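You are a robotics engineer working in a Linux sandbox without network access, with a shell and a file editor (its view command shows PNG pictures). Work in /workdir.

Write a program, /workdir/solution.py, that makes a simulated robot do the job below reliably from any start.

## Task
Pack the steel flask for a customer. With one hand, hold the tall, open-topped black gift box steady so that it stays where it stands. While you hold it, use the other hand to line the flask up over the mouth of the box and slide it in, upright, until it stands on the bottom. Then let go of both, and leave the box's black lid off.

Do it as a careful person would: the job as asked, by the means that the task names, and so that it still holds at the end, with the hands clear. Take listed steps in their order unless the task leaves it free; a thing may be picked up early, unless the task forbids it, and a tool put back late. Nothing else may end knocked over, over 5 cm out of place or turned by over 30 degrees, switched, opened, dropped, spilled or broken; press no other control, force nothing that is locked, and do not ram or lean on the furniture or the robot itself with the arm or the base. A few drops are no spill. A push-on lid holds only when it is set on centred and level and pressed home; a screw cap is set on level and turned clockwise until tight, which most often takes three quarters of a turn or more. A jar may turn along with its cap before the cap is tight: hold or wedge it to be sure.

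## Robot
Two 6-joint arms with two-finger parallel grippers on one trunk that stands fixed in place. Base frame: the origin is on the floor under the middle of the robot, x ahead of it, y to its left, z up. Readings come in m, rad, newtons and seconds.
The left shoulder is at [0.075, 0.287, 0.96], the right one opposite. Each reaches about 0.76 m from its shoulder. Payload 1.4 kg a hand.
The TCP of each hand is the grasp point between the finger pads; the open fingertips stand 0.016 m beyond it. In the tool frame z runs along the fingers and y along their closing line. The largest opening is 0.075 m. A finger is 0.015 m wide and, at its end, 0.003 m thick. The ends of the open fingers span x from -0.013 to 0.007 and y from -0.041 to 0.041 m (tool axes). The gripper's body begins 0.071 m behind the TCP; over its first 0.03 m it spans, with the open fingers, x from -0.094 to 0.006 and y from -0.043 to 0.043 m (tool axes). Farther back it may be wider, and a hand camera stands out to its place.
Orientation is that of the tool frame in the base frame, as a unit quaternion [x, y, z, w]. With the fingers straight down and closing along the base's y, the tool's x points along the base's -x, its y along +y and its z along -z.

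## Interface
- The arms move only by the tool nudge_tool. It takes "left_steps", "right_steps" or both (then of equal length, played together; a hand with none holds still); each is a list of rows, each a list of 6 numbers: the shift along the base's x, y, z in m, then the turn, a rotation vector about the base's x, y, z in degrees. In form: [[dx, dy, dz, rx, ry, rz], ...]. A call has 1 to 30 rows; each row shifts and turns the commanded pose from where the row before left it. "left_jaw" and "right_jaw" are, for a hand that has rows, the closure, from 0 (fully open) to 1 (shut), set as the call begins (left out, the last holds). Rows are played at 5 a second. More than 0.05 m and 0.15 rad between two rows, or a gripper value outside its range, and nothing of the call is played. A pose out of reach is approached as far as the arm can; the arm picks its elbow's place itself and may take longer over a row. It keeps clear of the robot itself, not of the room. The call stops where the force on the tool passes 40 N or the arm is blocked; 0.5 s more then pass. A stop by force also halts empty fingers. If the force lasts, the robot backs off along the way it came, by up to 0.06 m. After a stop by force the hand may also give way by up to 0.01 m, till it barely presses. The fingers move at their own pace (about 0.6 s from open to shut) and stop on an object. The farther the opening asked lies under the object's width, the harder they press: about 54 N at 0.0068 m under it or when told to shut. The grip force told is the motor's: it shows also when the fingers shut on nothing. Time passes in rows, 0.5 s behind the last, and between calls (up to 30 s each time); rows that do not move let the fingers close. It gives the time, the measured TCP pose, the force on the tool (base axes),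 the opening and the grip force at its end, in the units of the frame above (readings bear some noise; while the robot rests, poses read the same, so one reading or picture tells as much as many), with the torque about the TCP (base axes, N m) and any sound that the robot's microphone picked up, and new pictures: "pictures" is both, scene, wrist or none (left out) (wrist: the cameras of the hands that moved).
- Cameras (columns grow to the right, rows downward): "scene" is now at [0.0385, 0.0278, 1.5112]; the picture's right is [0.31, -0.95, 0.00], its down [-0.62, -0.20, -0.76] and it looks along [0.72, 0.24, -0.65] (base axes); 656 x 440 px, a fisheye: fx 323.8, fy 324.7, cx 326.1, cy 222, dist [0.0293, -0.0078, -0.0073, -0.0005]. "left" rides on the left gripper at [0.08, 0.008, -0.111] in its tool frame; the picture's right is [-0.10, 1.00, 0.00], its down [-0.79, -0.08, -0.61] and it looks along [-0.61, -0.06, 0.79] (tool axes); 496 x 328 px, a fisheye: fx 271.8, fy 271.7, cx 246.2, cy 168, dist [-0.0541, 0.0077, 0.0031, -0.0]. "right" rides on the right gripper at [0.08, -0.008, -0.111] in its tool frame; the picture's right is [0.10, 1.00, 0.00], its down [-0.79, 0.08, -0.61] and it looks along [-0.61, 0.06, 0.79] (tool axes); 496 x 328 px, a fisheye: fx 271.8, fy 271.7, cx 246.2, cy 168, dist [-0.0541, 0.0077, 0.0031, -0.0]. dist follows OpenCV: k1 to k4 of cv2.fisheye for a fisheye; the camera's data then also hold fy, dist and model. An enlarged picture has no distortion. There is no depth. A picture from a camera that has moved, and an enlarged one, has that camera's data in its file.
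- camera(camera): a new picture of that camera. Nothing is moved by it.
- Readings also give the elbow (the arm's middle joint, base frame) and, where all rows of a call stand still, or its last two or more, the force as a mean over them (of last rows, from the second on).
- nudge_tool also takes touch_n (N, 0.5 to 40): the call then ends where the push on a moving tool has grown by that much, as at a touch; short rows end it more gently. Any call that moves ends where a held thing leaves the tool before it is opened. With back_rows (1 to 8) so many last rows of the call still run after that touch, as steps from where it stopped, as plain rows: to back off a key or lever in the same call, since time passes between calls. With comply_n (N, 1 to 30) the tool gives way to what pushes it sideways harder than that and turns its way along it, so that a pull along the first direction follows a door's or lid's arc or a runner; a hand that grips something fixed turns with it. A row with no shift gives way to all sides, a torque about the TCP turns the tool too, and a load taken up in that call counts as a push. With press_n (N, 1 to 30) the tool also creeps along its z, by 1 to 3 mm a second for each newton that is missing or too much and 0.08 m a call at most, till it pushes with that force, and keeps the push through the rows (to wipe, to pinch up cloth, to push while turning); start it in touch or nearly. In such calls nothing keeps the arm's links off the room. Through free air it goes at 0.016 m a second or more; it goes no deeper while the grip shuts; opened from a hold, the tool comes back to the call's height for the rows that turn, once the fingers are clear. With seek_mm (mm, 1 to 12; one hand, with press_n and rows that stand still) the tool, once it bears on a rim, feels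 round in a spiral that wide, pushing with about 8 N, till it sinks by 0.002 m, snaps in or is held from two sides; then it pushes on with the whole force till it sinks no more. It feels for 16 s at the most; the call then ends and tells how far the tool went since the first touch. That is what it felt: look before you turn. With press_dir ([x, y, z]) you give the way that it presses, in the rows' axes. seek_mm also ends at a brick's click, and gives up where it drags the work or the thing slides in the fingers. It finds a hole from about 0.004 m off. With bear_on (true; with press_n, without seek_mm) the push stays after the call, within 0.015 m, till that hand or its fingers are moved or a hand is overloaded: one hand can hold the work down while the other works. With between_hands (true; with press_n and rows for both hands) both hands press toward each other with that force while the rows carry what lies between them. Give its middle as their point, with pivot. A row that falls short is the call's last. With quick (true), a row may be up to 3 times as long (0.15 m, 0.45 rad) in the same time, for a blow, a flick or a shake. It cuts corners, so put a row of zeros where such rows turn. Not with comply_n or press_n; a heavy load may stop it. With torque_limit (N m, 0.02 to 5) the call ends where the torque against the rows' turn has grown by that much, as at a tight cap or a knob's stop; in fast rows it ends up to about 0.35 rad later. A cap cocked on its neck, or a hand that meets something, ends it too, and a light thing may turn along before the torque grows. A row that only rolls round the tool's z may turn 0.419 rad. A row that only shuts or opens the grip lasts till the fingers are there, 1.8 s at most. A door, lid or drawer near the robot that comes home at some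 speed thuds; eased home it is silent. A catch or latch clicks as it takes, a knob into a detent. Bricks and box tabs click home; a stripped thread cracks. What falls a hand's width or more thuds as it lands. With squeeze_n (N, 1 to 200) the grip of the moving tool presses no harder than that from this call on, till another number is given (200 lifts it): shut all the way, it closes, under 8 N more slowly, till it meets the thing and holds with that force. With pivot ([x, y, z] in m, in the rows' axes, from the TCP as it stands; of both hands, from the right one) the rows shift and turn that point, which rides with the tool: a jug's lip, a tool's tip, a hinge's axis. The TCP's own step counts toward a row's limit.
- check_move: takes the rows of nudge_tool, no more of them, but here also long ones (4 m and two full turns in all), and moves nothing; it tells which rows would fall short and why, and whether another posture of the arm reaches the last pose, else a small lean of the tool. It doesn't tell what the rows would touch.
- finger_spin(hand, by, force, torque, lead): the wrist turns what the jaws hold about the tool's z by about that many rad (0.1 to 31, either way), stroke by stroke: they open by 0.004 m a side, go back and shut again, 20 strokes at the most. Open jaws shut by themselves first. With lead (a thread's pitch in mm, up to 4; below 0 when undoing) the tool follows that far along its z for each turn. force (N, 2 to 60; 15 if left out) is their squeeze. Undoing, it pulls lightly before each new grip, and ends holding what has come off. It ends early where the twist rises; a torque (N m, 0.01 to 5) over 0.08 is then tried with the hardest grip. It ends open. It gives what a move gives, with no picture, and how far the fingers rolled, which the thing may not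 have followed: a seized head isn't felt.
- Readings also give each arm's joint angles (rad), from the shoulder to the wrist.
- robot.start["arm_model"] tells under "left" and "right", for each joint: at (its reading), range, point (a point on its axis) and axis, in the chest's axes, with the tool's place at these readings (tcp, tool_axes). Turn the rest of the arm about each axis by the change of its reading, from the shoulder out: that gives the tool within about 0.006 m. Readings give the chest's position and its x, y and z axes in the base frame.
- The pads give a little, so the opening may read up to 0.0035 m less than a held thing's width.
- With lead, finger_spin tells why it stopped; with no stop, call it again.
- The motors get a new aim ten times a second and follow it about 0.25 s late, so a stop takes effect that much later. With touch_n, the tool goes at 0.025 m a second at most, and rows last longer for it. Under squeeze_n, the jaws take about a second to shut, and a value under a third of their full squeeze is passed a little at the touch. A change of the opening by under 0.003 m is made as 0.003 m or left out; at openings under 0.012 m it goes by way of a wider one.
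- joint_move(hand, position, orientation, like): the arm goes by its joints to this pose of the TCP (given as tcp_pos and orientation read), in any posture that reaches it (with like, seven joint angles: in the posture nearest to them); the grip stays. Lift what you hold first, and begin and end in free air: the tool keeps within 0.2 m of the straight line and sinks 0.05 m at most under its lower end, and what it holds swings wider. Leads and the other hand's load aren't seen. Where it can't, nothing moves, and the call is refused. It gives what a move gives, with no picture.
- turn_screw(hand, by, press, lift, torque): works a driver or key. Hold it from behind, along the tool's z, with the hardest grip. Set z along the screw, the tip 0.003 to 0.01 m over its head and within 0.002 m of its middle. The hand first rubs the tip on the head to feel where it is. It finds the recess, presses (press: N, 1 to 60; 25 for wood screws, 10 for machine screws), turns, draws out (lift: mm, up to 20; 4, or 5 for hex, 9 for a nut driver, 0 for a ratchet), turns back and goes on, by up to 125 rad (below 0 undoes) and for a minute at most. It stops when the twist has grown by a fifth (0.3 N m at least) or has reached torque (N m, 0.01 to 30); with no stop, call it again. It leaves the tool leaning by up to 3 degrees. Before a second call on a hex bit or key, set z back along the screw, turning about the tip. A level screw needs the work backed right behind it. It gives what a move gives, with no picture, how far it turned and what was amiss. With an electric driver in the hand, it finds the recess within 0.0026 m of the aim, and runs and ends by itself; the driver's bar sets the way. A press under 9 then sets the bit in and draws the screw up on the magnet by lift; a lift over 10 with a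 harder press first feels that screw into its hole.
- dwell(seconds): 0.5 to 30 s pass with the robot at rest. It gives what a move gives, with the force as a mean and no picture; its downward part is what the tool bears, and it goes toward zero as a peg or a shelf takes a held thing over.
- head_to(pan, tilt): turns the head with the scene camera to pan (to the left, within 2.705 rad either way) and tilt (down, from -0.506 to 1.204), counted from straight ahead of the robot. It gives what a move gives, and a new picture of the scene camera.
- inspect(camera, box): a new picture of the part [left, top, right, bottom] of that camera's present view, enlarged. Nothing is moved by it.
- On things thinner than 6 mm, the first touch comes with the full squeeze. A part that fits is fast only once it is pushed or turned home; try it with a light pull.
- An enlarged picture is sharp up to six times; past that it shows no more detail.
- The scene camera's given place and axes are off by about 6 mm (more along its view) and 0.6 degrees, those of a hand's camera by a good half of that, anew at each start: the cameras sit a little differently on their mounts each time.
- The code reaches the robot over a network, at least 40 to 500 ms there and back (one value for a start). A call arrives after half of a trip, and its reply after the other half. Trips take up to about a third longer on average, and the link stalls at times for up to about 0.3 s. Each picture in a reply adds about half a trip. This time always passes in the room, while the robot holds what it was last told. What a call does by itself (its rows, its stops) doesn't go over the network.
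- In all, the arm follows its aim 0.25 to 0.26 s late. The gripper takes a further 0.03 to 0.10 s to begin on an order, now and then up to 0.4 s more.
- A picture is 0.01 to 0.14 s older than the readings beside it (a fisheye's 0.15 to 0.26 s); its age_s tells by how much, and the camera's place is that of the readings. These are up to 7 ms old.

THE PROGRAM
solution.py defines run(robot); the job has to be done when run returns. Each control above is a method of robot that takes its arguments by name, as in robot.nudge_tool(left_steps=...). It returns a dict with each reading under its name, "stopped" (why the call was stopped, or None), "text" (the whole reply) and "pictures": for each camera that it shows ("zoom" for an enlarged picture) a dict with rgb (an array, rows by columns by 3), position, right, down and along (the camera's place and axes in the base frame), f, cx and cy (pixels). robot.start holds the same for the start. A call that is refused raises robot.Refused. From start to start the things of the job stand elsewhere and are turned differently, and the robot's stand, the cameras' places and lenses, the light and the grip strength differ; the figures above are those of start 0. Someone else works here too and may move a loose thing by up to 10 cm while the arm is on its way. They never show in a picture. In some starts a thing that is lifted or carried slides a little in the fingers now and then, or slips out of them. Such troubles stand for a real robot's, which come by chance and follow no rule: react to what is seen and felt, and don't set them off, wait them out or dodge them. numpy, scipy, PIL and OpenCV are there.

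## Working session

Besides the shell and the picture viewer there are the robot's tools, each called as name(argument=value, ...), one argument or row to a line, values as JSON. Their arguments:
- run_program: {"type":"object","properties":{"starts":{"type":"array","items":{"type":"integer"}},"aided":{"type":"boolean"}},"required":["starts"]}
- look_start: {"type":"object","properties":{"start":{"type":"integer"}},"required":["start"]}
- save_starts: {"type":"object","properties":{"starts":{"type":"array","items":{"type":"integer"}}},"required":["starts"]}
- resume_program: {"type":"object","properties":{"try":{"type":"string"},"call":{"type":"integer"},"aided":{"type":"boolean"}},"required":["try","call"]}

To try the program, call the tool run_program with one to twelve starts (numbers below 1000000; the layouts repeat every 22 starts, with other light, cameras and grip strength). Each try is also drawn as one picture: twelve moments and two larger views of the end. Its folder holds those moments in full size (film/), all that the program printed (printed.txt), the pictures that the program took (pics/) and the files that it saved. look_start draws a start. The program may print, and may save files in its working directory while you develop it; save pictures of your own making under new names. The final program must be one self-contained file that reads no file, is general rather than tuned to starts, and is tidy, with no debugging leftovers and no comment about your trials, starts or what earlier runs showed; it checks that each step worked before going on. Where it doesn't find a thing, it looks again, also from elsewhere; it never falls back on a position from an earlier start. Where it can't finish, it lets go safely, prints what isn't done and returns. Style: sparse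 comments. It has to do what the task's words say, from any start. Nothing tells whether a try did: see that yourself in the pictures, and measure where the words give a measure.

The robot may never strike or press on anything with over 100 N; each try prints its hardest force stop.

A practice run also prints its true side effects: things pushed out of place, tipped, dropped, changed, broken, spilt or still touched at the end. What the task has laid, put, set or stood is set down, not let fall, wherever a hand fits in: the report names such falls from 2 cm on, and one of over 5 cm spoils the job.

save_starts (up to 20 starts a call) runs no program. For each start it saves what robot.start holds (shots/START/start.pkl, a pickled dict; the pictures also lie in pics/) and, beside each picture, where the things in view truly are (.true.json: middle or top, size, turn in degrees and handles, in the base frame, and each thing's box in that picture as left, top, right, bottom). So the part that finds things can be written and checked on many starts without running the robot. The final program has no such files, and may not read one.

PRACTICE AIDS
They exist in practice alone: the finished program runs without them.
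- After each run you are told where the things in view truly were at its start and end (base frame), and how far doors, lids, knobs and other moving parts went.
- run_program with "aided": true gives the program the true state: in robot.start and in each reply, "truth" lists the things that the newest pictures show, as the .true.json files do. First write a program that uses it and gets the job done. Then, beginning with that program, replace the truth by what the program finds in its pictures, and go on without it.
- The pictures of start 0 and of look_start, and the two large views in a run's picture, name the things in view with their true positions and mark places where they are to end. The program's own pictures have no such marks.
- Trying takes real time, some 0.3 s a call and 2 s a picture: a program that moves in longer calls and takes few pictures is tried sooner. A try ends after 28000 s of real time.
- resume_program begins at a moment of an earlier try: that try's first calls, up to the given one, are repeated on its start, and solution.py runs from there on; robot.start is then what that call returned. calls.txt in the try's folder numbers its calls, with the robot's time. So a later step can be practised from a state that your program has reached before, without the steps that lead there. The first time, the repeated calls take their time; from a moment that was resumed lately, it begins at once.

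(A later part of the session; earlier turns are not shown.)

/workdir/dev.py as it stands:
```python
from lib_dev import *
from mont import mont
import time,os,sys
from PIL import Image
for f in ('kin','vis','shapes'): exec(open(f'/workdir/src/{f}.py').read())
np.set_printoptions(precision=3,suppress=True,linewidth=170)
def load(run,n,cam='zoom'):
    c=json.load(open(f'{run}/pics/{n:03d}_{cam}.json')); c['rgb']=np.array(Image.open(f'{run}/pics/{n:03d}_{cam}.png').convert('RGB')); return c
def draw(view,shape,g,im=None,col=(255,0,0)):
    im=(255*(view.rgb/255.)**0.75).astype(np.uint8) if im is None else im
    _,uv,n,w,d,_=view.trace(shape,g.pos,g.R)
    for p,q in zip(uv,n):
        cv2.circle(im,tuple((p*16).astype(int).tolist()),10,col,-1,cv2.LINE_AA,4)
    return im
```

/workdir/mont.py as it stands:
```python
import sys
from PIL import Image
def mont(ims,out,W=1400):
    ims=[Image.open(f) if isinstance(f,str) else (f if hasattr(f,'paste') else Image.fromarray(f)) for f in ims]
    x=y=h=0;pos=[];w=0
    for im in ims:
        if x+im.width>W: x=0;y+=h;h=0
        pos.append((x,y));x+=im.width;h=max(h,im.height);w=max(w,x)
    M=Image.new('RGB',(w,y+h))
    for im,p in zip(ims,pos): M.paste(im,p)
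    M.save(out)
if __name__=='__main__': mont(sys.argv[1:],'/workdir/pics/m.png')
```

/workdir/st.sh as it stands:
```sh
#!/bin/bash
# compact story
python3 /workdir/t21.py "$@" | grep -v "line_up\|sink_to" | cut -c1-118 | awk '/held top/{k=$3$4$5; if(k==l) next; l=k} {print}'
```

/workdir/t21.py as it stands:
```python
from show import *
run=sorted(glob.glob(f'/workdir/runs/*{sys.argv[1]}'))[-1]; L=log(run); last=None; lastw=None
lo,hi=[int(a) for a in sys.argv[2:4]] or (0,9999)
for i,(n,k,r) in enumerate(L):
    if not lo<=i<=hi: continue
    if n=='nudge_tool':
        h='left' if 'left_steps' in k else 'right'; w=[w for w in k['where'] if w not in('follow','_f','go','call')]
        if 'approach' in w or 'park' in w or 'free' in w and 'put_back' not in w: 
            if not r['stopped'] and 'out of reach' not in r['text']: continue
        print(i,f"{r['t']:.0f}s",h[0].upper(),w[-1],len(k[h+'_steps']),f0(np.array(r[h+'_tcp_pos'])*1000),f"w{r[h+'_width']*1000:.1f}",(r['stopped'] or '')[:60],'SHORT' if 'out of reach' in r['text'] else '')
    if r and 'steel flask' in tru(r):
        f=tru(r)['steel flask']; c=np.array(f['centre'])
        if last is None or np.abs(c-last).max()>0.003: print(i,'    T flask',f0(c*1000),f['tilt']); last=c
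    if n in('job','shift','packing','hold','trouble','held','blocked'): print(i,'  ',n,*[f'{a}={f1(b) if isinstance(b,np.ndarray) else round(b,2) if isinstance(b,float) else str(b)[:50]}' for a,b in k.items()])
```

run_program(
  starts=[2200,2203,2204,2206,2207,2208,2210,2211,2212,2215,2219,2221],
)

```text
start 2200: the program ran to its end; ended at 148 s after 108 calls; force stops 0; side effects: none; picture: runs/023_start2200/film.png
truly, at the start (base frame, m): tall gift box middle [0.619, -0.17, 0.882], turned -99.0 degrees; steel flask middle [0.429, 0.184, 0.887], turned -168.0 degrees; tall gift box inside top [0.619, -0.17, 0.796], turned -99.0 degrees; black box lid middle [0.546, -0.275, 0.815], turned -97.0 degrees; parcel scale tare button middle [0.604, -0.454, 0.813], slid to -0.0 (shut 0.0, open 0.002); souvenir stamp middle [0.694, 0.044, 0.833], turned -87.0 degrees
truly, at the end (base frame, m): tall gift box middle [0.621, -0.171, 0.882], turned -103.0 degrees; steel flask middle [0.625, -0.17, 0.889], turned -156.0 degrees; tall gift box inside top [0.621, -0.171, 0.796], turned -103.0 degrees; glass pen middle [0.592, 0.48, 0.823], turned -97.0 degrees; black box lid middle [0.546, -0.275, 0.815], turned -97.0 degrees; pen box middle [0.592, 0.48, 0.811], turned -97.0 degrees; pen box lid middle [0.592, 0.48, 0.804], turned -97.0 degrees; glass pen middle [0.601, 0.525, 0.823], turned -97.0 degrees; pen box middle [0.599, 0.525, 0.811], turned -97.0 degrees; pen box lid middle [0.599, 0.525, 0.804], turned -97.0 degrees; glass pen middle [0.605, 0.57, 0.823], turned -97.0 degrees; pen box middle [0.607, 0.569, 0.811], turned -97.0 degrees; pen box lid middle [0.607, 0.569, 0.804], turned -97.0 degrees; nib guard middle [0.674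, 0.516, 0.825], turned -97.0 degrees; glass pen middle [0.605, 0.617, 0.823], turned -97.0 degrees; ink bottle cap middle [0.781, 0.482, 0.94], turned -87.0 degrees
truly, parts that move: parcel scale tare button slides from 0 (shut) to 2 (open) mm: -0 at the start, -0 to -0 on the way, -0 at the end; print key slides from 0 (shut) to 3 (open) mm: -0 at the start, -0 to -0 on the way, -0 at the end; ink pad lid turns from 0 (shut) to 120 (open) degrees: -0 at the start, -0 to -0 on the way, -0 at the end; printer power switch slides from 0 (shut) to 10 (open) mm: 0 at the start, 0 to 0 on the way, 0 at the end; printer lid turns from 0 (shut) to 105 (open) degrees: -0 at the start, -0 to -0 on the way, -0 at the end; bath start key slides from 0 (shut) to 3 (open) mm: -0 at the start, -0 to -0 on the way, -0 at the end; bath timer dial turns from 0 (shut) to 180 (open) degrees: 0 at the start, 0 to 0 on the way, 0 at the end; bath lid turns from 0 (shut) to 105 (open) degrees: -0 at the start, -0 to -0 on the way, -0 at the end
The flask stands in the box.

start 2203: the program ran to its end; ended at 128 s after 85 calls; force stops 0; side effects: none; picture: runs/023_start2203/film.png
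truly, at the start (base frame, m): tall gift box middle [0.5, -0.054, 0.897], turned -18.0 degrees; steel flask middle [0.452, 0.195, 0.902], turned 144.0 degrees; tall gift box inside top [0.5, -0.054, 0.811], turned -18.0 degrees; souvenir stamp middle [0.684, 0.172, 0.848], turned -77.0 degrees; ink pad lid middle [0.693, 0.062, 0.824], turned to -0.0 degrees (shut 0.0, open 120.0); ink pad middle [0.696, 0.062, 0.815], turned -87.0 degrees; black box lid middle [0.594, -0.169, 0.831], turned -87.0 degrees
truly, at the end (base frame, m): tall gift box middle [0.501, -0.051, 0.897], turned -16.0 degrees; steel flask middle [0.507, -0.055, 0.904], turned 79.0 degrees; glass pen middle [0.508, 0.583, 0.838], turned -87.0 degrees; pen box middle [0.508, 0.583, 0.826], turned -87.0 degrees; pen box lid middle [0.508, 0.583, 0.82], turned -87.0 degrees; glass pen middle [0.509, 0.629, 0.838], turned -87.0 degrees; pen box middle [0.507, 0.629, 0.826], turned -87.0 degrees; ink bottle cap middle [0.694, 0.618, 0.955], turned -77.0 degrees; pen box lid middle [0.507, 0.629, 0.82], turned -87.0 degrees; nib guard middle [0.582, 0.633, 0.841], turned -87.0 degrees; glass pen middle [0.505, 0.674, 0.838], turned -87.0 degrees; ink bottle middle [0.694, 0.618, 0.926], turned -77.0 degrees; pen box middle [0.507, 0.674, 0.826], turned -87.0 degrees; ink bottle cap middle [0.681, 0.679, 0.955], turned -59.0 degrees; price card middle [0.683, 0.712, 1.011], turned -90.0 degrees; card holder middle [0.685, 0.712, 1.001], turned -90.0 degrees
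truly, parts that move: ink pad lid turns from 0 (shut) to 120 (open) degrees: -0 at the start, -0 to -0 on the way, -0 at the end; parcel scale tare button slides from 0 (shut) to 2 (open) mm: -0 at the start, -0 to -0 on the way, -0 at the end; printer power switch slides from 0 (shut) to 10 (open) mm: 0 at the start, 0 to 0 on the way, 0 at the end; bath start key slides from 0 (shut) to 3 (open) mm: -0 at the start, -0 to -0 on the way, -0 at the end; bath timer dial turns from 0 (shut) to 180 (open) degrees: 0 at the start, 0 to 0 on the way, 0 at the end; print key slides from 0 (shut) to 3 (open) mm: -0 at the start, -0 to -0 on the way, -0 at the end
The flask stands in the box.

start 2204: the program ran to its end; ended at 125 s after 81 calls; force stops 0; side effects: none; picture: runs/023_start2204/film.png
truly, at the start (base frame, m): tall gift box middle [0.586, 0.007, 0.886], turned -139.0 degrees; steel flask middle [0.388, 0.106, 0.891], turned 136.0 degrees; black box lid middle [0.596, -0.174, 0.82], turned -85.0 degrees; souvenir stamp middle [0.676, 0.17, 0.837], turned -75.0 degrees; ink pad lid middle [0.688, 0.06, 0.814], turned to -0.0 degrees (shut 0.0, open 120.0)
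truly, at the end (base frame, m): tall gift box middle [0.586, 0.008, 0.886], turned -139.0 degrees; steel flask middle [0.591, 0.01, 0.893], turned 120.0 degrees; glass pen middle [0.488, 0.576, 0.827], turned -85.0 degrees; pen box middle [0.488, 0.576, 0.816], turned -85.0 degrees; pen box lid middle [0.488, 0.576, 0.809], turned -85.0 degrees; ink bottle cap middle [0.672, 0.616, 0.945], turned -75.0 degrees; glass pen middle [0.487, 0.621, 0.827], turned -85.0 degrees; pen box middle [0.485, 0.621, 0.816], turned -85.0 degrees; pen box lid middle [0.485, 0.621, 0.809], turned -85.0 degrees; price card middle [0.659, 0.709, 1.0], turned -88.0 degrees; ink bottle cap middle [0.658, 0.676, 0.945], turned -57.0 degrees; nib guard middle [0.56, 0.628, 0.83], turned -85.0 degrees; ink bottle middle [0.672, 0.616, 0.915], turned -75.0 degrees; glass pen middle [0.483, 0.666, 0.827], turned -85.0 degrees; card holder middle [0.661, 0.709, 0.99], turned -88.0 degrees; pen box middle [0.485, 0.666, 0.816], turned -85.0 degrees
truly, parts that move: ink pad lid turns from 0 (shut) to 120 (open) degrees: -0 at the start, -0 to -0 on the way, -0 at the end; parcel scale tare button slides from 0 (shut) to 2 (open) mm: -0 at the start, -0 to -0 on the way, -0 at the end; printer power switch slides from 0 (shut) to 10 (open) mm: 0 at the start, 0 to 0 on the way, 0 at the end; bath start key slides from 0 (shut) to 3 (open) mm: -0 at the start, -0 to -0 on the way, -0 at the end; print key slides from 0 (shut) to 3 (open) mm: -0 at the start, -0 to -0 on the way, -0 at the end; bath timer dial turns from 0 (shut) to 180 (open) degrees: 0 at the start, 0 to 0 on the way, 0 at the end; bath lid turns from 0 (shut) to 105 (open) degrees: -0 at the start, -0 to -0 on the way, -0 at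 the end
The flask stands in the box.

start 2206: the program ran to its end; ended at 139 s after 89 calls; force stops 0; side effects: none; picture: runs/023_start2206/film.png
truly, at the start (base frame, m): tall gift box middle [0.503, -0.049, 0.89], turned 80.0 degrees; steel flask middle [0.475, 0.052, 0.895], turned -72.0 degrees; tall gift box inside top [0.503, -0.049, 0.804], turned 80.0 degrees; black box lid middle [0.639, -0.235, 0.823], turned -95.0 degrees
truly, at the end (base frame, m): tall gift box middle [0.507, -0.05, 0.89], turned 80.0 degrees; steel flask middle [0.51, -0.046, 0.897], turned -65.0 degrees; black box lid middle [0.639, -0.235, 0.823], turned -95.0 degrees; parcel scale tare button middle [0.701, -0.412, 0.821], slid to -0.0 (shut 0.0, open 0.002)
truly, parts that move: parcel scale tare button slides from 0 (shut) to 2 (open) mm: -0 at the start, -0 to -0 on the way, -0 at the end; ink pad lid turns from 0 (shut) to 120 (open) degrees: -0 at the start, -0 to -0 on the way, -0 at the end
The flask stands in the box.

start 2207: the program ran to its end; ended at 135 s after 81 calls; force stops 0; side effects: none; picture: runs/023_start2207/film.png
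truly, at the start (base frame, m): tall gift box middle [0.501, -0.045, 0.881], turned -178.0 degrees; steel flask middle [0.574, 0.059, 0.886], turned 142.0 degrees; black box lid middle [0.493, -0.286, 0.814], turned -97.0 degrees; ink pad lid middle [0.632, -0.077, 0.808], turned to -0.0 degrees (shut 0.0, open 120.0); ink pad middle [0.635, -0.077, 0.799], turned -97.0 degrees; souvenir stamp middle [0.643, 0.033, 0.832], turned -87.0 degrees; parcel scale tare button middle [0.551, -0.465, 0.812], slid to -0.0 (shut 0.0, open 0.002)
truly, at the end (base frame, m): tall gift box middle [0.501, -0.045, 0.881], turned -178.0 degrees; steel flask middle [0.513, -0.043, 0.888], turned 110.0 degrees; glass pen middle [0.543, 0.469, 0.822], turned -97.0 degrees; pen box middle [0.543, 0.469, 0.81], turned -97.0 degrees; glass pen middle [0.552, 0.514, 0.822], turned -97.0 degrees; pen box lid middle [0.543, 0.469, 0.803], turned -97.0 degrees; pen box middle [0.55, 0.514, 0.81], turned -97.0 degrees; pen box lid middle [0.55, 0.514, 0.803], turned -97.0 degrees; glass pen middle [0.557, 0.559, 0.822], turned -97.0 degrees; ink bottle cap middle [0.732, 0.47, 0.939], turned -87.0 degrees; black box lid middle [0.493, -0.286, 0.814], turned -97.0 degrees; pen box middle [0.559, 0.558, 0.81], turned -97.0 degrees; price card middle [0.739, 0.564, 0.995], turned -100.0 degrees; nib guard middle [0.625, 0.505, 0.825], turned -97.0 degrees; pen box lid middle [0.559, 0.558, 0.803], turned -97.0 degrees; ink bottle cap middle [0.73, 0.532, 0.939], turned -69.0 degrees
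truly, parts that move: ink pad lid turns from 0 (shut) to 120 (open) degrees: -0 at the start, -0 to -0 on the way, -0 at the end; parcel scale tare button slides from 0 (shut) to 2 (open) mm: -0 at the start, -0 to -0 on the way, -0 at the end; bath start key slides from 0 (shut) to 3 (open) mm: -0 at the start, -0 to -0 on the way, -0 at the end; bath timer dial turns from 0 (shut) to 180 (open) degrees: 0 at the start, 0 to 0 on the way, 0 at the end; printer power switch slides from 0 (shut) to 10 (open) mm: 0 at the start, 0 to 0 on the way, 0 at the end; bath lid turns from 0 (shut) to 105 (open) degrees: -0 at the start, -0 to -0 on the way, -0 at the end; print key slides from 0 (shut) to 3 (open) mm: -0 at the start, -0 to -0 on the way, -0 at the end
The flask stands in the box.

start 2208: the program ran to its end; ended at 135 s after 93 calls; force stops 0; side effects: none; picture: runs/023_start2208/film.png
truly, at the start (base frame, m): tall gift box middle [0.446, 0.008, 0.897], turned 165.0 degrees; steel flask middle [0.454, 0.196, 0.902], turned -68.0 degrees; souvenir stamp middle [0.62, 0.127, 0.848], turned -73.0 degrees; black box lid middle [0.55, -0.219, 0.83], turned -83.0 degrees; writing board middle [0.616, 0.247, 0.81], turned -87.0 degrees; ink pad lid middle [0.635, 0.018, 0.824], turned to -0.0 degrees (shut 0.0, open 120.0); ink pad middle [0.638, 0.018, 0.815], turned -83.0 degrees; pen box middle [0.419, 0.527, 0.826], turned -83.0 degrees; glass pen middle [0.419, 0.527, 0.838], turned -83.0 degrees; pen box lid middle [0.419, 0.527, 0.819], turned -83.0 degrees; writing board middle [0.604, 0.392, 0.81], turned -80.0 degrees
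truly, at the end (base frame, m): tall gift box middle [0.447, 0.009, 0.897], turned 169.0 degrees; steel flask middle [0.456, 0.011, 0.904], turned -131.0 degrees; ink bottle cap middle [0.602, 0.573, 0.955], turned -73.0 degrees; price card middle [0.586, 0.666, 1.011], turned -86.0 degrees; glass pen middle [0.419, 0.527, 0.838], turned -83.0 degrees; ink bottle cap middle [0.586, 0.632, 0.955], turned -55.0 degrees; card holder middle [0.588, 0.666, 1.001], turned -86.0 degrees; pen box middle [0.419, 0.527, 0.826], turned -83.0 degrees; ink bottle middle [0.602, 0.573, 0.925], turned -73.0 degrees; glass pen middle [0.417, 0.572, 0.838], turned -83.0 degrees; pen box lid middle [0.419, 0.527, 0.819], turned -83.0 degrees; pen box middle [0.415, 0.572, 0.826], turned -83.0 degrees; acrylic riser middle [0.618, 0.646, 0.937], turned -83.0 degrees; price card middle [0.526, 0.651, 0.893], turned -83.0 degrees; ink bottle middle [0.586, 0.632, 0.925], turned -55.0 degrees; pen box lid middle [0.415, 0.572, 0.819], turned -83.0 degrees
truly, parts that move: ink pad lid turns from 0 (shut) to 120 (open) degrees: -0 at the start, -0 to -0 on the way, -0 at the end; bath start key slides from 0 (shut) to 3 (open) mm: -0 at the start, -0 to -0 on the way, -0 at the end; bath timer dial turns from 0 (shut) to 180 (open) degrees: 0 at the start, 0 to 0 on the way, 0 at the end; printer power switch slides from 0 (shut) to 10 (open) mm: 0 at the start, 0 to 0 on the way, 0 at the end; print key slides from 0 (shut) to 3 (open) mm: -0 at the start, -0 to -0 on the way, -0 at the end
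The flask stands in the box.

start 2210: the program ran to its end; ended at 284 s after 158 calls; force stops 0; side effects: none; picture: runs/023_start2210/film.png
truly, at the start (base frame, m): tall gift box middle [0.405, -0.056, 0.884], turned -40.0 degrees; steel flask middle [0.421, 0.213, 0.889], turned 69.0 degrees; tall gift box inside top [0.405, -0.056, 0.798], turned -40.0 degrees; black box lid middle [0.555, -0.271, 0.818], turned -88.0 degrees; parcel scale tare button middle [0.64, -0.438, 0.815], slid to -0.0 (shut 0.0, open 0.002); pen box middle [0.484, 0.482, 0.814], turned -88.0 degrees; souvenir stamp middle [0.652, 0.068, 0.835], turned -78.0 degrees; glass pen middle [0.484, 0.482, 0.826], turned -88.0 degrees; pen box lid middle [0.484, 0.482, 0.807], turned -88.0 degrees; writing board middle [0.658, 0.188, 0.797], turned -92.0 degrees; pen box middle [0.484, 0.528, 0.814], turned -88.0 degrees; writing board middle [0.657, 0.333, 0.797], turned -85.0 degrees; glass pen middle [0.486, 0.528, 0.826], turned -88.0 degrees
truly, at the end (base frame, m): tall gift box middle [0.413, -0.058, 0.884], turned -31.0 degrees; steel flask middle [0.423, -0.06, 0.891], turned 3.0 degrees; glass pen middle [0.484, 0.482, 0.826], turned -88.0 degrees; ink bottle cap middle [0.67, 0.514, 0.943], turned -78.0 degrees; pen box middle [0.484, 0.482, 0.814], turned -88.0 degrees; price card middle [0.662, 0.607, 0.998], turned -91.0 degrees; glass pen middle [0.486, 0.528, 0.826], turned -88.0 degrees; card holder middle [0.664, 0.607, 0.989], turned -91.0 degrees; pen box lid middle [0.484, 0.482, 0.807], turned -88.0 degrees; ink bottle cap middle [0.659, 0.574, 0.943], turned -60.0 degrees; pen box middle [0.484, 0.528, 0.814], turned -88.0 degrees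; glass pen middle [0.483, 0.573, 0.826], turned -88.0 degrees; pen box lid middle [0.484, 0.528, 0.807], turned -88.0 degrees; nib guard middle [0.559, 0.531, 0.828], turned -88.0 degrees; price card middle [0.601, 0.597, 0.881], turned -88.0 degrees; ink bottle middle [0.67, 0.514, 0.913], turned -78.0 degrees
truly, parts that move: parcel scale tare button slides from 0 (shut) to 2 (open) mm: -0 at the start, -0 to -0 on the way, -0 at the end; ink pad lid turns from 0 (shut) to 120 (open) degrees: -0 at the start, -0 to -0 on the way, -0 at the end; bath start key slides from 0 (shut) to 3 (open) mm: -0 at the start, -0 to -0 on the way, -0 at the end
Trouble: the right hand doesn't get into place
Trouble: the right hand doesn't get into place
Trouble: the right hand doesn't get into place
The flask stands in the box.

start 2211: the program ran to its end; ended at 157 s after 95 calls; force stops 0; side effects: none; picture: runs/023_start2211/film.png
truly, at the start (base frame, m): tall gift box middle [0.451, -0.044, 0.897], turned 0.0 degrees; steel flask middle [0.568, 0.065, 0.902], turned -85.0 degrees; black box lid middle [0.537, -0.28, 0.83], turned -91.0 degrees; ink pad lid middle [0.653, -0.058, 0.824], turned to -0.0 degrees (shut 0.0, open 120.0); ink pad middle [0.656, -0.058, 0.815], turned -91.0 degrees; souvenir stamp middle [0.653, 0.052, 0.848], turned -81.0 degrees
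truly, at the end (base frame, m): tall gift box middle [0.45, -0.043, 0.897], turned 0.0 degrees; steel flask middle [0.459, -0.045, 0.904], turned -126.0 degrees; glass pen middle [0.509, 0.476, 0.838], turned -91.0 degrees; pen box middle [0.509, 0.476, 0.826], turned -91.0 degrees; glass pen middle [0.513, 0.521, 0.838], turned -91.0 degrees; pen box lid middle [0.509, 0.476, 0.819], turned -91.0 degrees; pen box middle [0.511, 0.521, 0.826], turned -91.0 degrees; ink bottle cap middle [0.696, 0.497, 0.955], turned -81.0 degrees; price card middle [0.693, 0.591, 1.011], turned -94.0 degrees; glass pen middle [0.513, 0.566, 0.838], turned -91.0 degrees; pen box lid middle [0.511, 0.521, 0.819], turned -91.0 degrees; card holder middle [0.695, 0.59, 1.001], turned -94.0 degrees; ink bottle cap middle [0.689, 0.558, 0.955], turned -63.0 degrees; pen box middle [0.515, 0.566, 0.826], turned -91.0 degrees; nib guard middle [0.586, 0.52, 0.841], turned -91.0 degrees; price card middle [0.632, 0.584, 0.893], turned -91.0 degrees
truly, parts that move: ink pad lid turns from 0 (shut) to 120 (open) degrees: -0 at the start, -0 to -0 on the way, -0 at the end; bath timer dial turns from 0 (shut) to 180 (open) degrees: 0 at the start, 0 to 0 on the way, 0 at the end; bath start key slides from 0 (shut) to 3 (open) mm: -0 at the start, -0 to -0 on the way, -0 at the end; bath lid turns from 0 (shut) to 105 (open) degrees: -0 at the start, -0 to -0 on the way, -0 at the end; printer power switch slides from 0 (shut) to 10 (open) mm: 0 at the start, 0 to 0 on the way, 0 at the end
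The flask stands in the box.

start 2212: the program ran to its end; ended at 143 s after 86 calls; force stops 0; side effects: none; picture: runs/023_start2212/film.png
truly, at the start (base frame, m): tall gift box middle [0.411, -0.296, 0.881], turned 177.0 degrees; steel flask middle [0.528, 0.136, 0.886], turned -83.0 degrees; tall gift box inside top [0.411, -0.296, 0.795], turned 177.0 degrees; black box lid middle [0.539, -0.341, 0.815], turned -95.0 degrees; ink pad lid middle [0.67, -0.127, 0.809], turned to -0.0 degrees (shut 0.0, open 120.0); ink pad middle [0.673, -0.127, 0.799], turned -95.0 degrees; souvenir stamp middle [0.677, -0.017, 0.832], turned -85.0 degrees
truly, at the end (base frame, m): tall gift box middle [0.412, -0.294, 0.881], turned 177.0 degrees; steel flask middle [0.423, -0.297, 0.888], turned -154.0 degrees; black box lid middle [0.539, -0.341, 0.815], turned -95.0 degrees; glass pen middle [0.562, 0.416, 0.823], turned -95.0 degrees; glass pen middle [0.57, 0.46, 0.823], turned -95.0 degrees; pen box middle [0.562, 0.416, 0.811], turned -95.0 degrees; parcel scale tare button middle [0.603, -0.517, 0.813], slid to -0.0 (shut 0.0, open 0.002); pen box middle [0.568, 0.461, 0.811], turned -95.0 degrees; glass pen middle [0.573, 0.505, 0.823], turned -95.0 degrees; pen box lid middle [0.562, 0.416, 0.804], turned -95.0 degrees; pen box lid middle [0.568, 0.461, 0.804], turned -95.0 degrees; pen box middle [0.575, 0.505, 0.811], turned -95.0 degrees; price card middle [0.754, 0.517, 0.995], turned -98.0 degrees; glass pen middle [0.571, 0.553, 0.823], turned -95.0 degrees; card holder middle [0.756, 0.517, 0.986], turned -98.0 degrees; pen box lid middle [0.575, 0.505, 0.804], turned -95.0 degrees
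truly, parts that move: ink pad lid turns from 0 (shut) to 120 (open) degrees: -0 at the start, -0 to -0 on the way, -0 at the end; parcel scale tare button slides from 0 (shut) to 2 (open) mm: -0 at the start, -0 to -0 on the way, -0 at the end; print key slides from 0 (shut) to 3 (open) mm: -0 at the start, -0 to -0 on the way, -0 at the end
The flask stands in the box.

start 2215: the program ran to its end; ended at 135 s after 86 calls; force stops 0; side effects: none; picture: runs/023_start2215/film.png
truly, at the start (base frame, m): tall gift box middle [0.336, -0.153, 0.894], turned -7.0 degrees; steel flask middle [0.43, 0.125, 0.899], turned 1.0 degrees; black box lid middle [0.488, -0.284, 0.828], turned -97.0 degrees; ink pad lid middle [0.626, -0.073, 0.822], turned to -0.0 degrees (shut 0.0, open 120.0); ink pad middle [0.629, -0.074, 0.812], turned -97.0 degrees; souvenir stamp middle [0.637, 0.036, 0.845], turned -87.0 degrees; parcel scale tare button middle [0.546, -0.462, 0.826], slid to -0.0 (shut 0.0, open 0.002)
truly, at the end (base frame, m): tall gift box middle [0.337, -0.153, 0.894], turned -7.0 degrees; steel flask middle [0.342, -0.156, 0.901], turned -57.0 degrees; black box lid middle [0.488, -0.284, 0.828], turned -97.0 degrees; glass pen middle [0.535, 0.472, 0.836], turned -97.0 degrees; pen box middle [0.535, 0.472, 0.824], turned -97.0 degrees; glass pen middle [0.544, 0.517, 0.836], turned -97.0 degrees; pen box lid middle [0.535, 0.472, 0.817], turned -97.0 degrees; pen box middle [0.542, 0.517, 0.824], turned -97.0 degrees; pen box lid middle [0.542, 0.517, 0.817], turned -97.0 degrees; glass pen middle [0.549, 0.561, 0.836], turned -97.0 degrees; parcel scale middle [0.638, -0.417, 0.815], turned -97.0 degrees; price card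 middle [0.73, 0.568, 1.008], turned -100.0 degrees; ink bottle cap middle [0.724, 0.474, 0.953], turned -87.0 degrees; pen box middle [0.551, 0.561, 0.824], turned -97.0 degrees; card holder middle [0.732, 0.567, 0.999], turned -100.0 degrees; ink bottle cap middle [0.722, 0.535, 0.953], turned -69.0 degrees
truly, parts that move: ink pad lid turns from 0 (shut) to 120 (open) degrees: -0 at the start, -0 to -0 on the way, -0 at the end; parcel scale tare button slides from 0 (shut) to 2 (open) mm: -0 at the start, -0 to -0 on the way, -0 at the end; bath timer dial turns from 0 (shut) to 180 (open) degrees: 0 at the start, 0 to 0 on the way, 0 at the end; bath start key slides from 0 (shut) to 3 (open) mm: -0 at the start, -0 to -0 on the way, -0 at the end
The flask stands in the box.

start 2219: the program ran to its end; ended at 396 s after 224 calls; force stops 0; side effects: stamp tipped; stamp was pushed out of place; picture: runs/023_start2219/film.png
truly, at the start (base frame, m): tall gift box middle [0.369, -0.088, 0.886], turned -11.0 degrees; steel flask middle [0.535, 0.119, 0.891], turned 99.0 degrees; black box lid middle [0.526, -0.275, 0.819], turned -94.0 degrees; ink pad lid middle [0.655, -0.059, 0.813], turned to -0.0 degrees (shut 0.0, open 120.0); ink pad middle [0.658, -0.059, 0.804], turned -94.0 degrees; souvenir stamp middle [0.66, 0.051, 0.837], turned -84.0 degrees
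truly, at the end (base frame, m): tall gift box middle [0.368, -0.089, 0.886], turned -10.0 degrees; steel flask middle [0.374, -0.089, 0.893], turned 168.0 degrees; glass pen middle [0.539, 0.482, 0.827], turned -94.0 degrees; pen box middle [0.539, 0.482, 0.815], turned -94.0 degrees; glass pen middle [0.546, 0.526, 0.827], turned -94.0 degrees; pen box lid middle [0.539, 0.482, 0.808], turned -94.0 degrees; pen box middle [0.544, 0.527, 0.815], turned -94.0 degrees; pen box lid middle [0.544, 0.527, 0.808], turned -94.0 degrees; glass pen middle [0.548, 0.571, 0.827], turned -94.0 degrees; pen box middle [0.55, 0.571, 0.815], turned -94.0 degrees; ink bottle cap middle [0.727, 0.492, 0.944], turned -84.0 degrees; nib guard middle [0.619, 0.521, 0.83], turned -94.0 degrees; price card middle [0.729, 0.586, 1.0], turned -97.0 degrees; black box lid middle [0.526, -0.275, 0.819], turned -94.0 degrees; pen box lid middle [0.55, 0.571, 0.808], turned -94.0 degrees; ink bottle cap middle [0.723, 0.553, 0.944], turned -66.0 degrees
truly, parts that move: ink pad lid turns from 0 (shut) to 120 (open) degrees: -0 at the start, -0 to -0 on the way, -0 at the end; parcel scale tare button slides from 0 (shut) to 2 (open) mm: -0 at the start, -0 to -0 on the way, -0 at the end; bath timer dial turns from 0 (shut) to 180 (open) degrees: 0 at the start, 0 to 0 on the way, 0 at the end; bath start key slides from 0 (shut) to 3 (open) mm: -0 at the start, -0 to -0 on the way, -0 at the end; bath lid turns from 0 (shut) to 105 (open) degrees: -0 at the start, -0 to -0 on the way, -0 at the end; second stock unit drawer slides from 0 (shut) to 515 (open) mm: 0 at the start, 0 to 0 on the way, 0 at the end
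Trouble: stopped in row 6 (left hand): the held thing left the tool; the commanded pose is now the measured one
The flask stands in the box.

start 2221: the program ran to its end; ended at 234 s after 120 calls; force stops 0; side effects: none; picture: runs/023_start2221/film.png
truly, at the start (base frame, m): tall gift box middle [0.55, 0.072, 0.895], turned -137.0 degrees; steel flask middle [0.453, 0.305, 0.9], turned 109.0 degrees; black box lid middle [0.574, -0.179, 0.828], turned -85.0 degrees; souvenir stamp middle [0.652, 0.165, 0.846], turned -75.0 degrees; writing board middle [0.651, 0.286, 0.808], turned -89.0 degrees; pen box middle [0.462, 0.57, 0.824], turned -85.0 degrees; glass pen middle [0.462, 0.57, 0.836], turned -85.0 degrees; pen box lid middle [0.462, 0.57, 0.817], turned -85.0 degrees; writing board middle [0.643, 0.43, 0.808], turned -82.0 degrees; ink pad lid middle [0.665, 0.056, 0.822], turned to -0.0 degrees (shut 0.0, open 120.0); ink pad middle [0.668, 0.056, 0.813], turned -85.0 degrees; pen box middle [0.459, 0.615, 0.824], turned -85.0 degrees; glass pen middle [0.461, 0.615, 0.836], turned -85.0 degrees; pen box lid middle [0.459, 0.615, 0.817], turned -85.0 degrees
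truly, at the end (base frame, m): tall gift box middle [0.552, 0.071, 0.895], turned -138.0 degrees; steel flask middle [0.562, 0.075, 0.902], turned 65.0 degrees; glass pen middle [0.462, 0.57, 0.836], turned -85.0 degrees; ink bottle cap middle [0.646, 0.611, 0.953], turned -75.0 degrees; pen box middle [0.462, 0.57, 0.824], turned -85.0 degrees; pen box lid middle [0.462, 0.57, 0.817], turned -85.0 degrees; glass pen middle [0.461, 0.615, 0.836], turned -85.0 degrees; pen box middle [0.459, 0.615, 0.824], turned -85.0 degrees; price card middle [0.632, 0.704, 1.008], turned -88.0 degrees; ink bottle cap middle [0.631, 0.671, 0.953], turned -57.0 degrees; ink bottle middle [0.646, 0.611, 0.923], turned -75.0 degrees; pen box lid middle [0.459, 0.615, 0.817], turned -85.0 degrees; card holder middle [0.634, 0.705, 0.999], turned -88.0 degrees; nib guard middle [0.534, 0.622, 0.838], turned -85.0 degrees; glass pen middle [0.456, 0.66, 0.836], turned -85.0 degrees; pen box middle [0.458, 0.66, 0.824], turned -85.0 degrees
truly, parts that move: ink pad lid turns from 0 (shut) to 120 (open) degrees: -0 at the start, -0 to -0 on the way, -0 at the end; bath start key slides from 0 (shut) to 3 (open) mm: -0 at the start, -0 to -0 on the way, -0 at the end; bath timer dial turns from 0 (shut) to 180 (open) degrees: 0 at the start, 0 to 0 on the way, 0 at the end; printer power switch slides from 0 (shut) to 10 (open) mm: 0 at the start, 0 to 0 on the way, 0 at the end; print key slides from 0 (shut) to 3 (open) mm: -0 at the start, -0 to -0 on the way, -0 at the end; bath lid turns from 0 (shut) to 105 (open) degrees: -0 at the start, -0 to -0 on the way, -0 at the end
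Trouble: stopped in row 6 (left hand): the held thing left the tool; the commanded pose is now the measured one
The flask stands in the box.
```

```bash
cd /workdir; ./st.sh 023_start2219 60 260 | cut -c1-150 | head -40
```

```text
84 76s L grip 9 [530 115 983] w46.0  
88 78s L take_weight 7 [526 117 1000] w46.0  
92    held top=[-14.7 0.4 -5.6] axis=[-0.5 -15.1] same=0.65 new=0.66
93 81s L carry 28 [530 116 1090] w0.0 stopped in row 6 (left hand): the held thing left the tool;  
94    trouble what=Trouble text=('stopped in row 6 (left hand): the held thing lef
124    job cost=inf arm=left
126    shift cost=8.86 arm=left grip=[-6.0 0.0 -135.0] place=[466.9 345.0 810.9] axis=[0.0 1.0 0.0]
158 152s L grip 9 [571 37 838] w49.7  
162 154s L take_weight 7 [564 41 859] w49.7  
166    held top=[-117.1 -0.2 61.5] axis=[-0.1 24.2] same=0.43 new=0.44
167 161s L travel 30 [502 133 910] w49.5  
168 166s L travel 23 [462 206 902] w49.5  
172 168s L settle 4 [464 213 881] w49.5  
174 169s L settle 2 [462 214 870] w49.5  
176 172s L set_down 8 [463 212 845] w49.5  
178 173s L set_down 3 [464 212 842] w49.5  
180 174s L set_down 3 [464 212 837] w49.5  
182 175s L set_down 3 [464 212 835] w49.5  
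184 176s L set_down 3 [464 213 833] w49.5  
186 178s L set_down 3 [464 213 834] w49.5  
188 179s L open 5 [463 214 833] w56.4  
218    job cost=inf arm=left
220    shift cost=2.11 arm=left grip=[-6.0 0.0 -65.0] place=[432.0 60.0 970.9] axis=[0.0 0.0 1.0]
252 245s L grip 9 [471 288 831] w47.6  
256 248s L take_weight 7 [466 288 860] w47.6  
260    held top=[-62.0 -1.1 -8.1] axis=[-1.0 -15.1] same=0.6 new=0.61
```

View /workdir/runs/023_start2219/film.png

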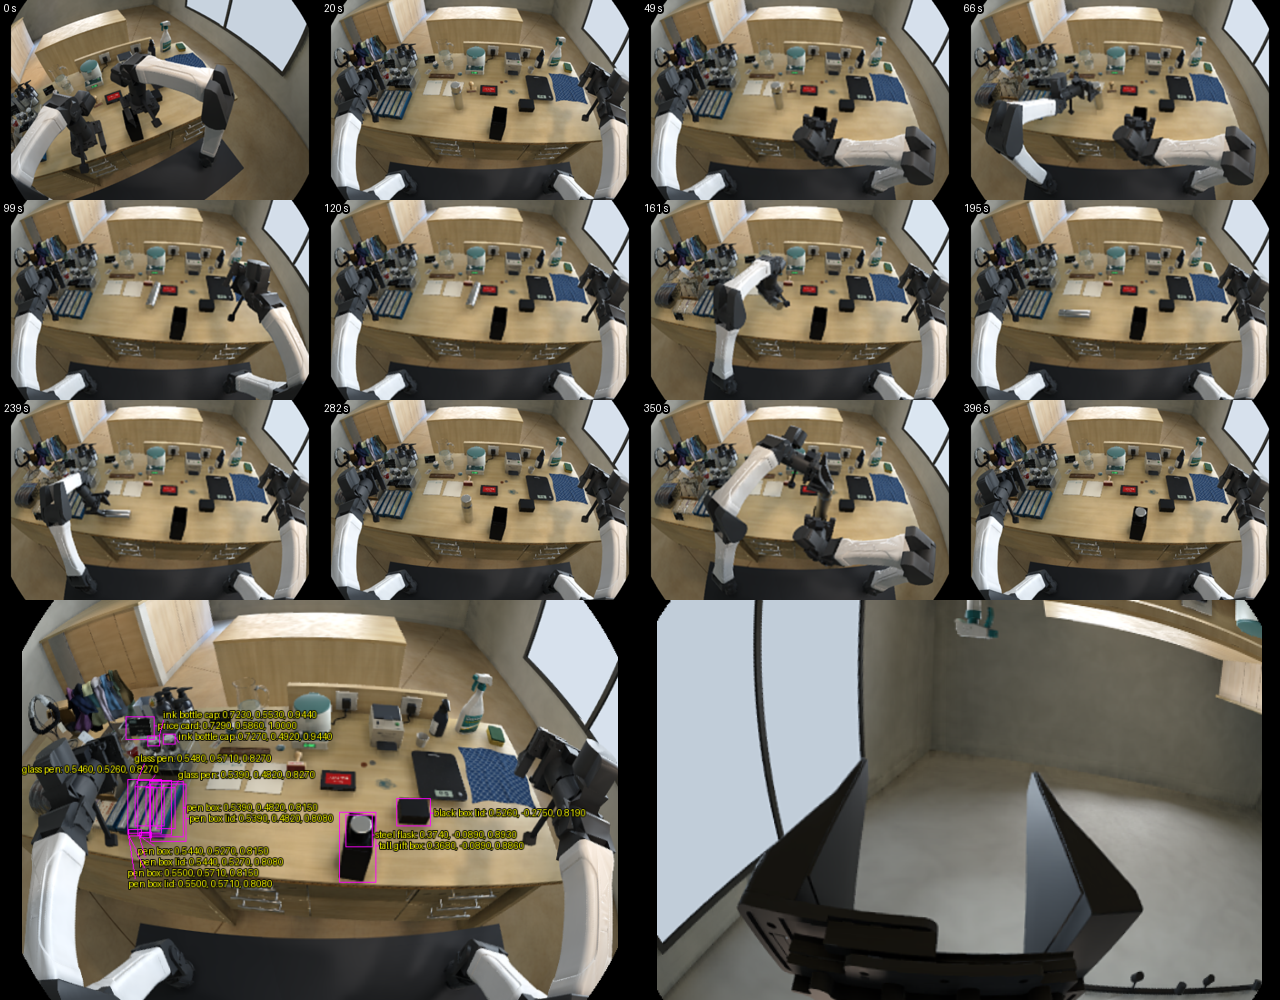

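```bash
cd /workdir && python3 show.py 023_start2219 s 10 125 | grep -i "find" | cut -c1-130; python3 show.py 023_start2210 msn 15 70 | grep -v aim | cut -c1-170
```

```text
15    scene flask d [-0.6 -0.6 0.4] [0.5 -0.1 -0.0] s0.59
16    job cost=8.622 arm=left
17    hold skew=14.0 pitch=12.0 depth=0.07
20 37s R travel [335 -6 1025] lag [0 -1 0] F [-2 -4 -1] w75.1  
22    right box d [-5.3 -5.5 14.3] [-1.2 0.4 0.3] s0.85
24 41s R settle [333 -16 915] lag [0 -2 1] F [1 -8 0] w75.1  
26    right box d [10.7 4.7 8.9] [-0.2 0.4 7.8] s0.70
28 43s R settle [353 -21 905] lag [-1 3 -3] F [0 3 -1] w75.1  
30 44s R settle [354 -27 907] lag [-0 1 -3] F [0 4 -1] w75.1  
32    right box d [-7.5 -2.7 -6.1] [0.3 -0.2 -7.8] s0.59
34 46s R settle [352 -24 907] lag [0 -2 1] F [0 -5 1] w75.1  
36 47s R settle [352 -20 905] lag [1 -1 2] F [0 -2 1] w75.1  
38    right box d [3.6 2.5 4.3] [-0.2 0.0 5.1] s0.70
40 49s R settle [352 -21 900] lag [1 1 -5] F [-1 5 -1] w75.1  
42 50s R settle [351 -24 903] lag [0 0 -6] F [-1 3 -2] w75.1  
44    right box d [-4.7 -1.0 -3.9] [0.2 -0.3 -5.2] s0.58
45    trouble what=Trouble text=("the right hand doesn't get into place",)
47 52s R free [314 -11 906] lag [9 -5 3] F [2 -5 0] w75.1  SHORT
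50 62s R travel [394 -432 1150] lag [0 3 -10] F [2 0 1] w75.1  
55    scene box d [0.9 -0.3 -0.7] [0.4 0.4 -0.0] s0.88
57    scene flask d [-0.4 -0.4 0.1] [0.5 -0.1 -0.0] s0.59
58    job cost=8.628 arm=left
59    hold skew=14.0 pitch=12.0 depth=0.07
62 81s R travel [333 -5 1016] lag [-2 0 -8] F [0 -5 -2] w75.1  
64    right box d [-5.2 -5.1 14.5] [-1.1 0.4 0.3] s0.85
66 84s R settle [334 -13 916] lag [-1 1 -7] F [0 -5 -0] w75.1  
68    right box d [9.5 3.9 8.3] [-0.3 0.5 6.7] s0.71
70 86s R settle [352 -21 904] lag [-2 6 -11] F [-1 5 -0] w75.1  
```

```bash
cd /workdir && python3 show.py 023_start2219 s 95 125 | cut -c1-100; python3 show.py 023_start2210 p 480 22 26 32 38 44 && cp pics/m.png pics/m2.png; python3 show.py 023_start2219 p 480 119; python3 mont.py pics/m2.png pics/m.png
```

```text
108    scene box d [-0.1 -0.3 0.1] [0.0 0.1 -0.1] s0.76
109    scene cap_top d [10.3 6.3 0.4] [0.0 -0.0 -0.0] s0.19
115    scene box d [-1.1 0.4 2.6] [-0.3 0.7 0.1] s0.76
117    scene flask d [-0.8 -2.4 0.3] [-0.4 0.0 0.0] s0.23
119    scene flask d [0.1 -0.3 -0.2] [-0.2 -0.2 -0.0] s0.23
121    scene flask d [-4.4 4.6 -2.2] [-0.4 0.5 0.0] s0.20
123    scene flask d [-5.6 -4.7 1.2] [0.0 0.1 -2.1] s0.49
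```

View /workdir/pics/m.png

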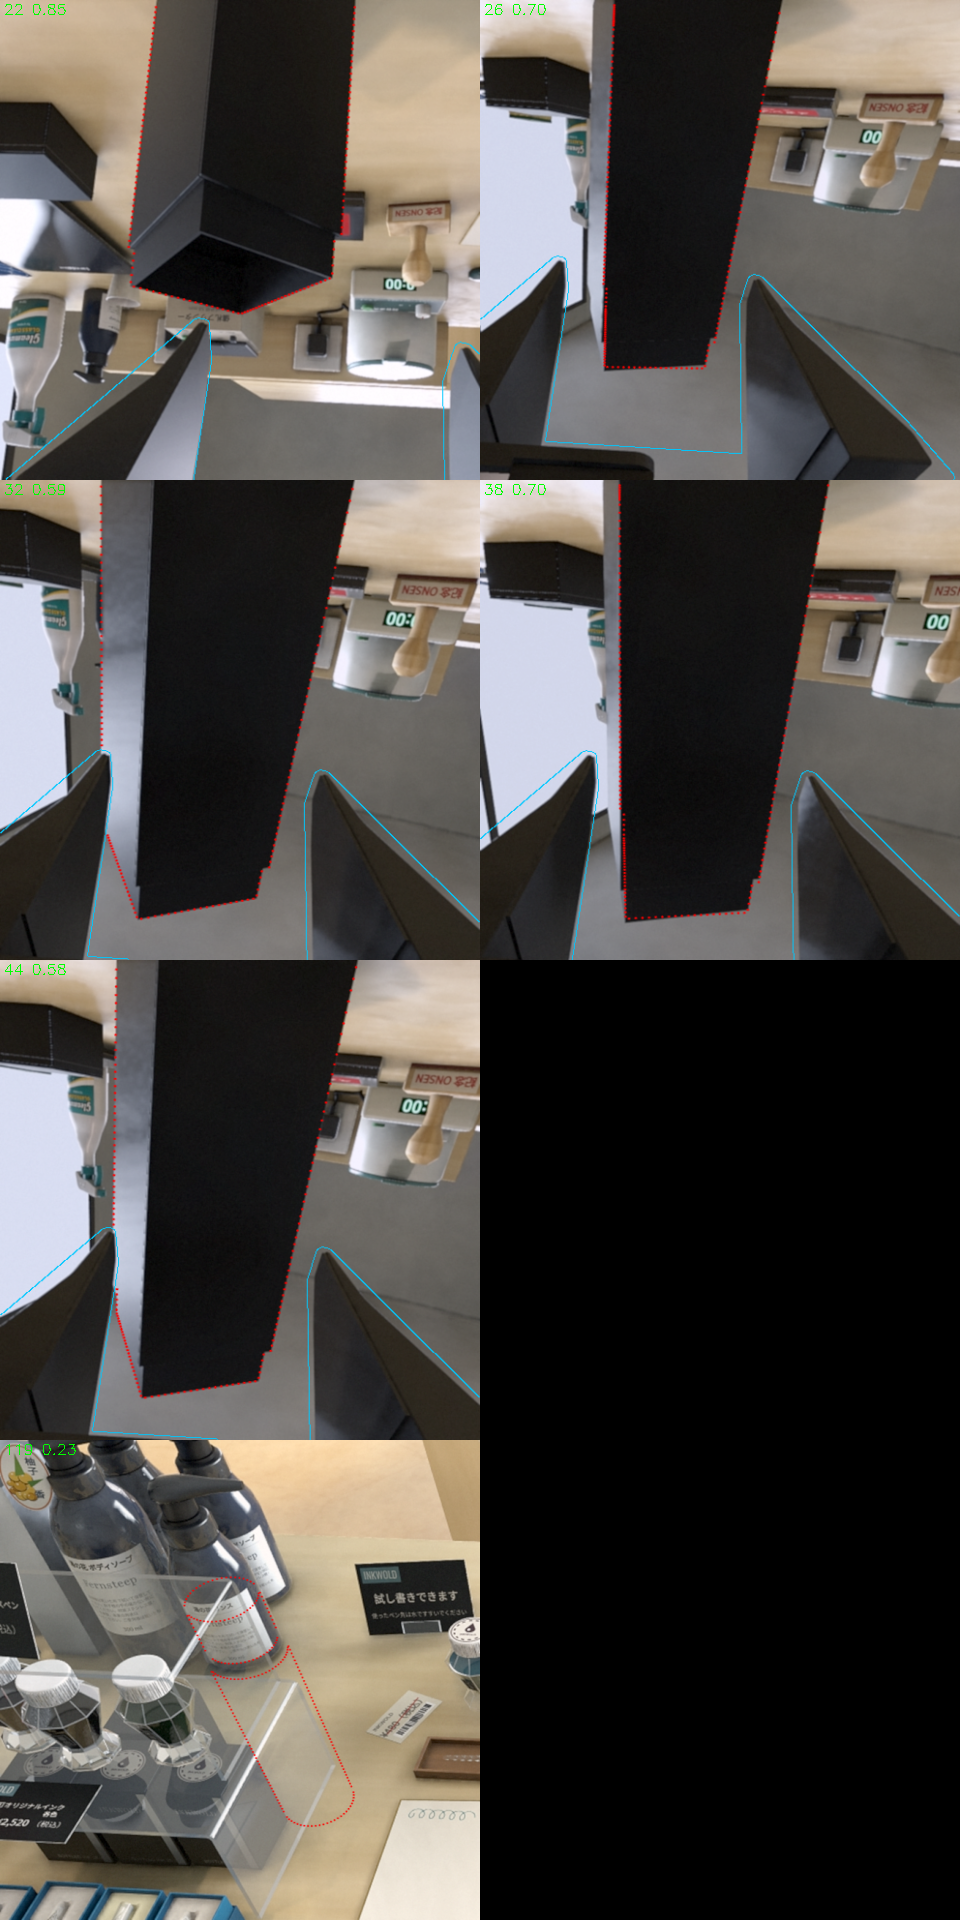

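```bash
cd /workdir; grep -n "def \|View(" show.py; sed -n '/def view/,/return/p' show.py; python3 show.py 023_start2219 p 420 123
```

```text
2:def zooms(run): return sorted(int(os.path.basename(f)[:3]) for f in glob.glob(run+'/pics/*zoom.png'))
3:def log(run): return pickle.load(open(run+'/log.pkl','rb'))
4:def view_of(run,k):
5:    v=View(load(run,zooms(run)[k['index'][0]])); v.origin,v.axes=k['cam']; v.hidden=np.unpackbits(k['hidden'])[:v.hidden.size].reshape(v.hidden.shape); return v
6:def tru(rep): return {a['name']:a for a in (rep.get('truth') or [])}
7:def f1(v): return '['+' '.join(f'{x:.1f}' for x in v)+']'
8:def f0(v): return '['+' '.join(f'{x:.0f}' for x in v)+']'
9:def text(run,lo=0,hi=9999,kinds='mstn'):
28:def pics(run,idx,size=440):
def view_of(run,k):
    v=View(load(run,zooms(run)[k['index'][0]])); v.origin,v.axes=k['cam']; v.hidden=np.unpackbits(k['hidden'])[:v.hidden.size].reshape(v.hidden.shape); return v
```

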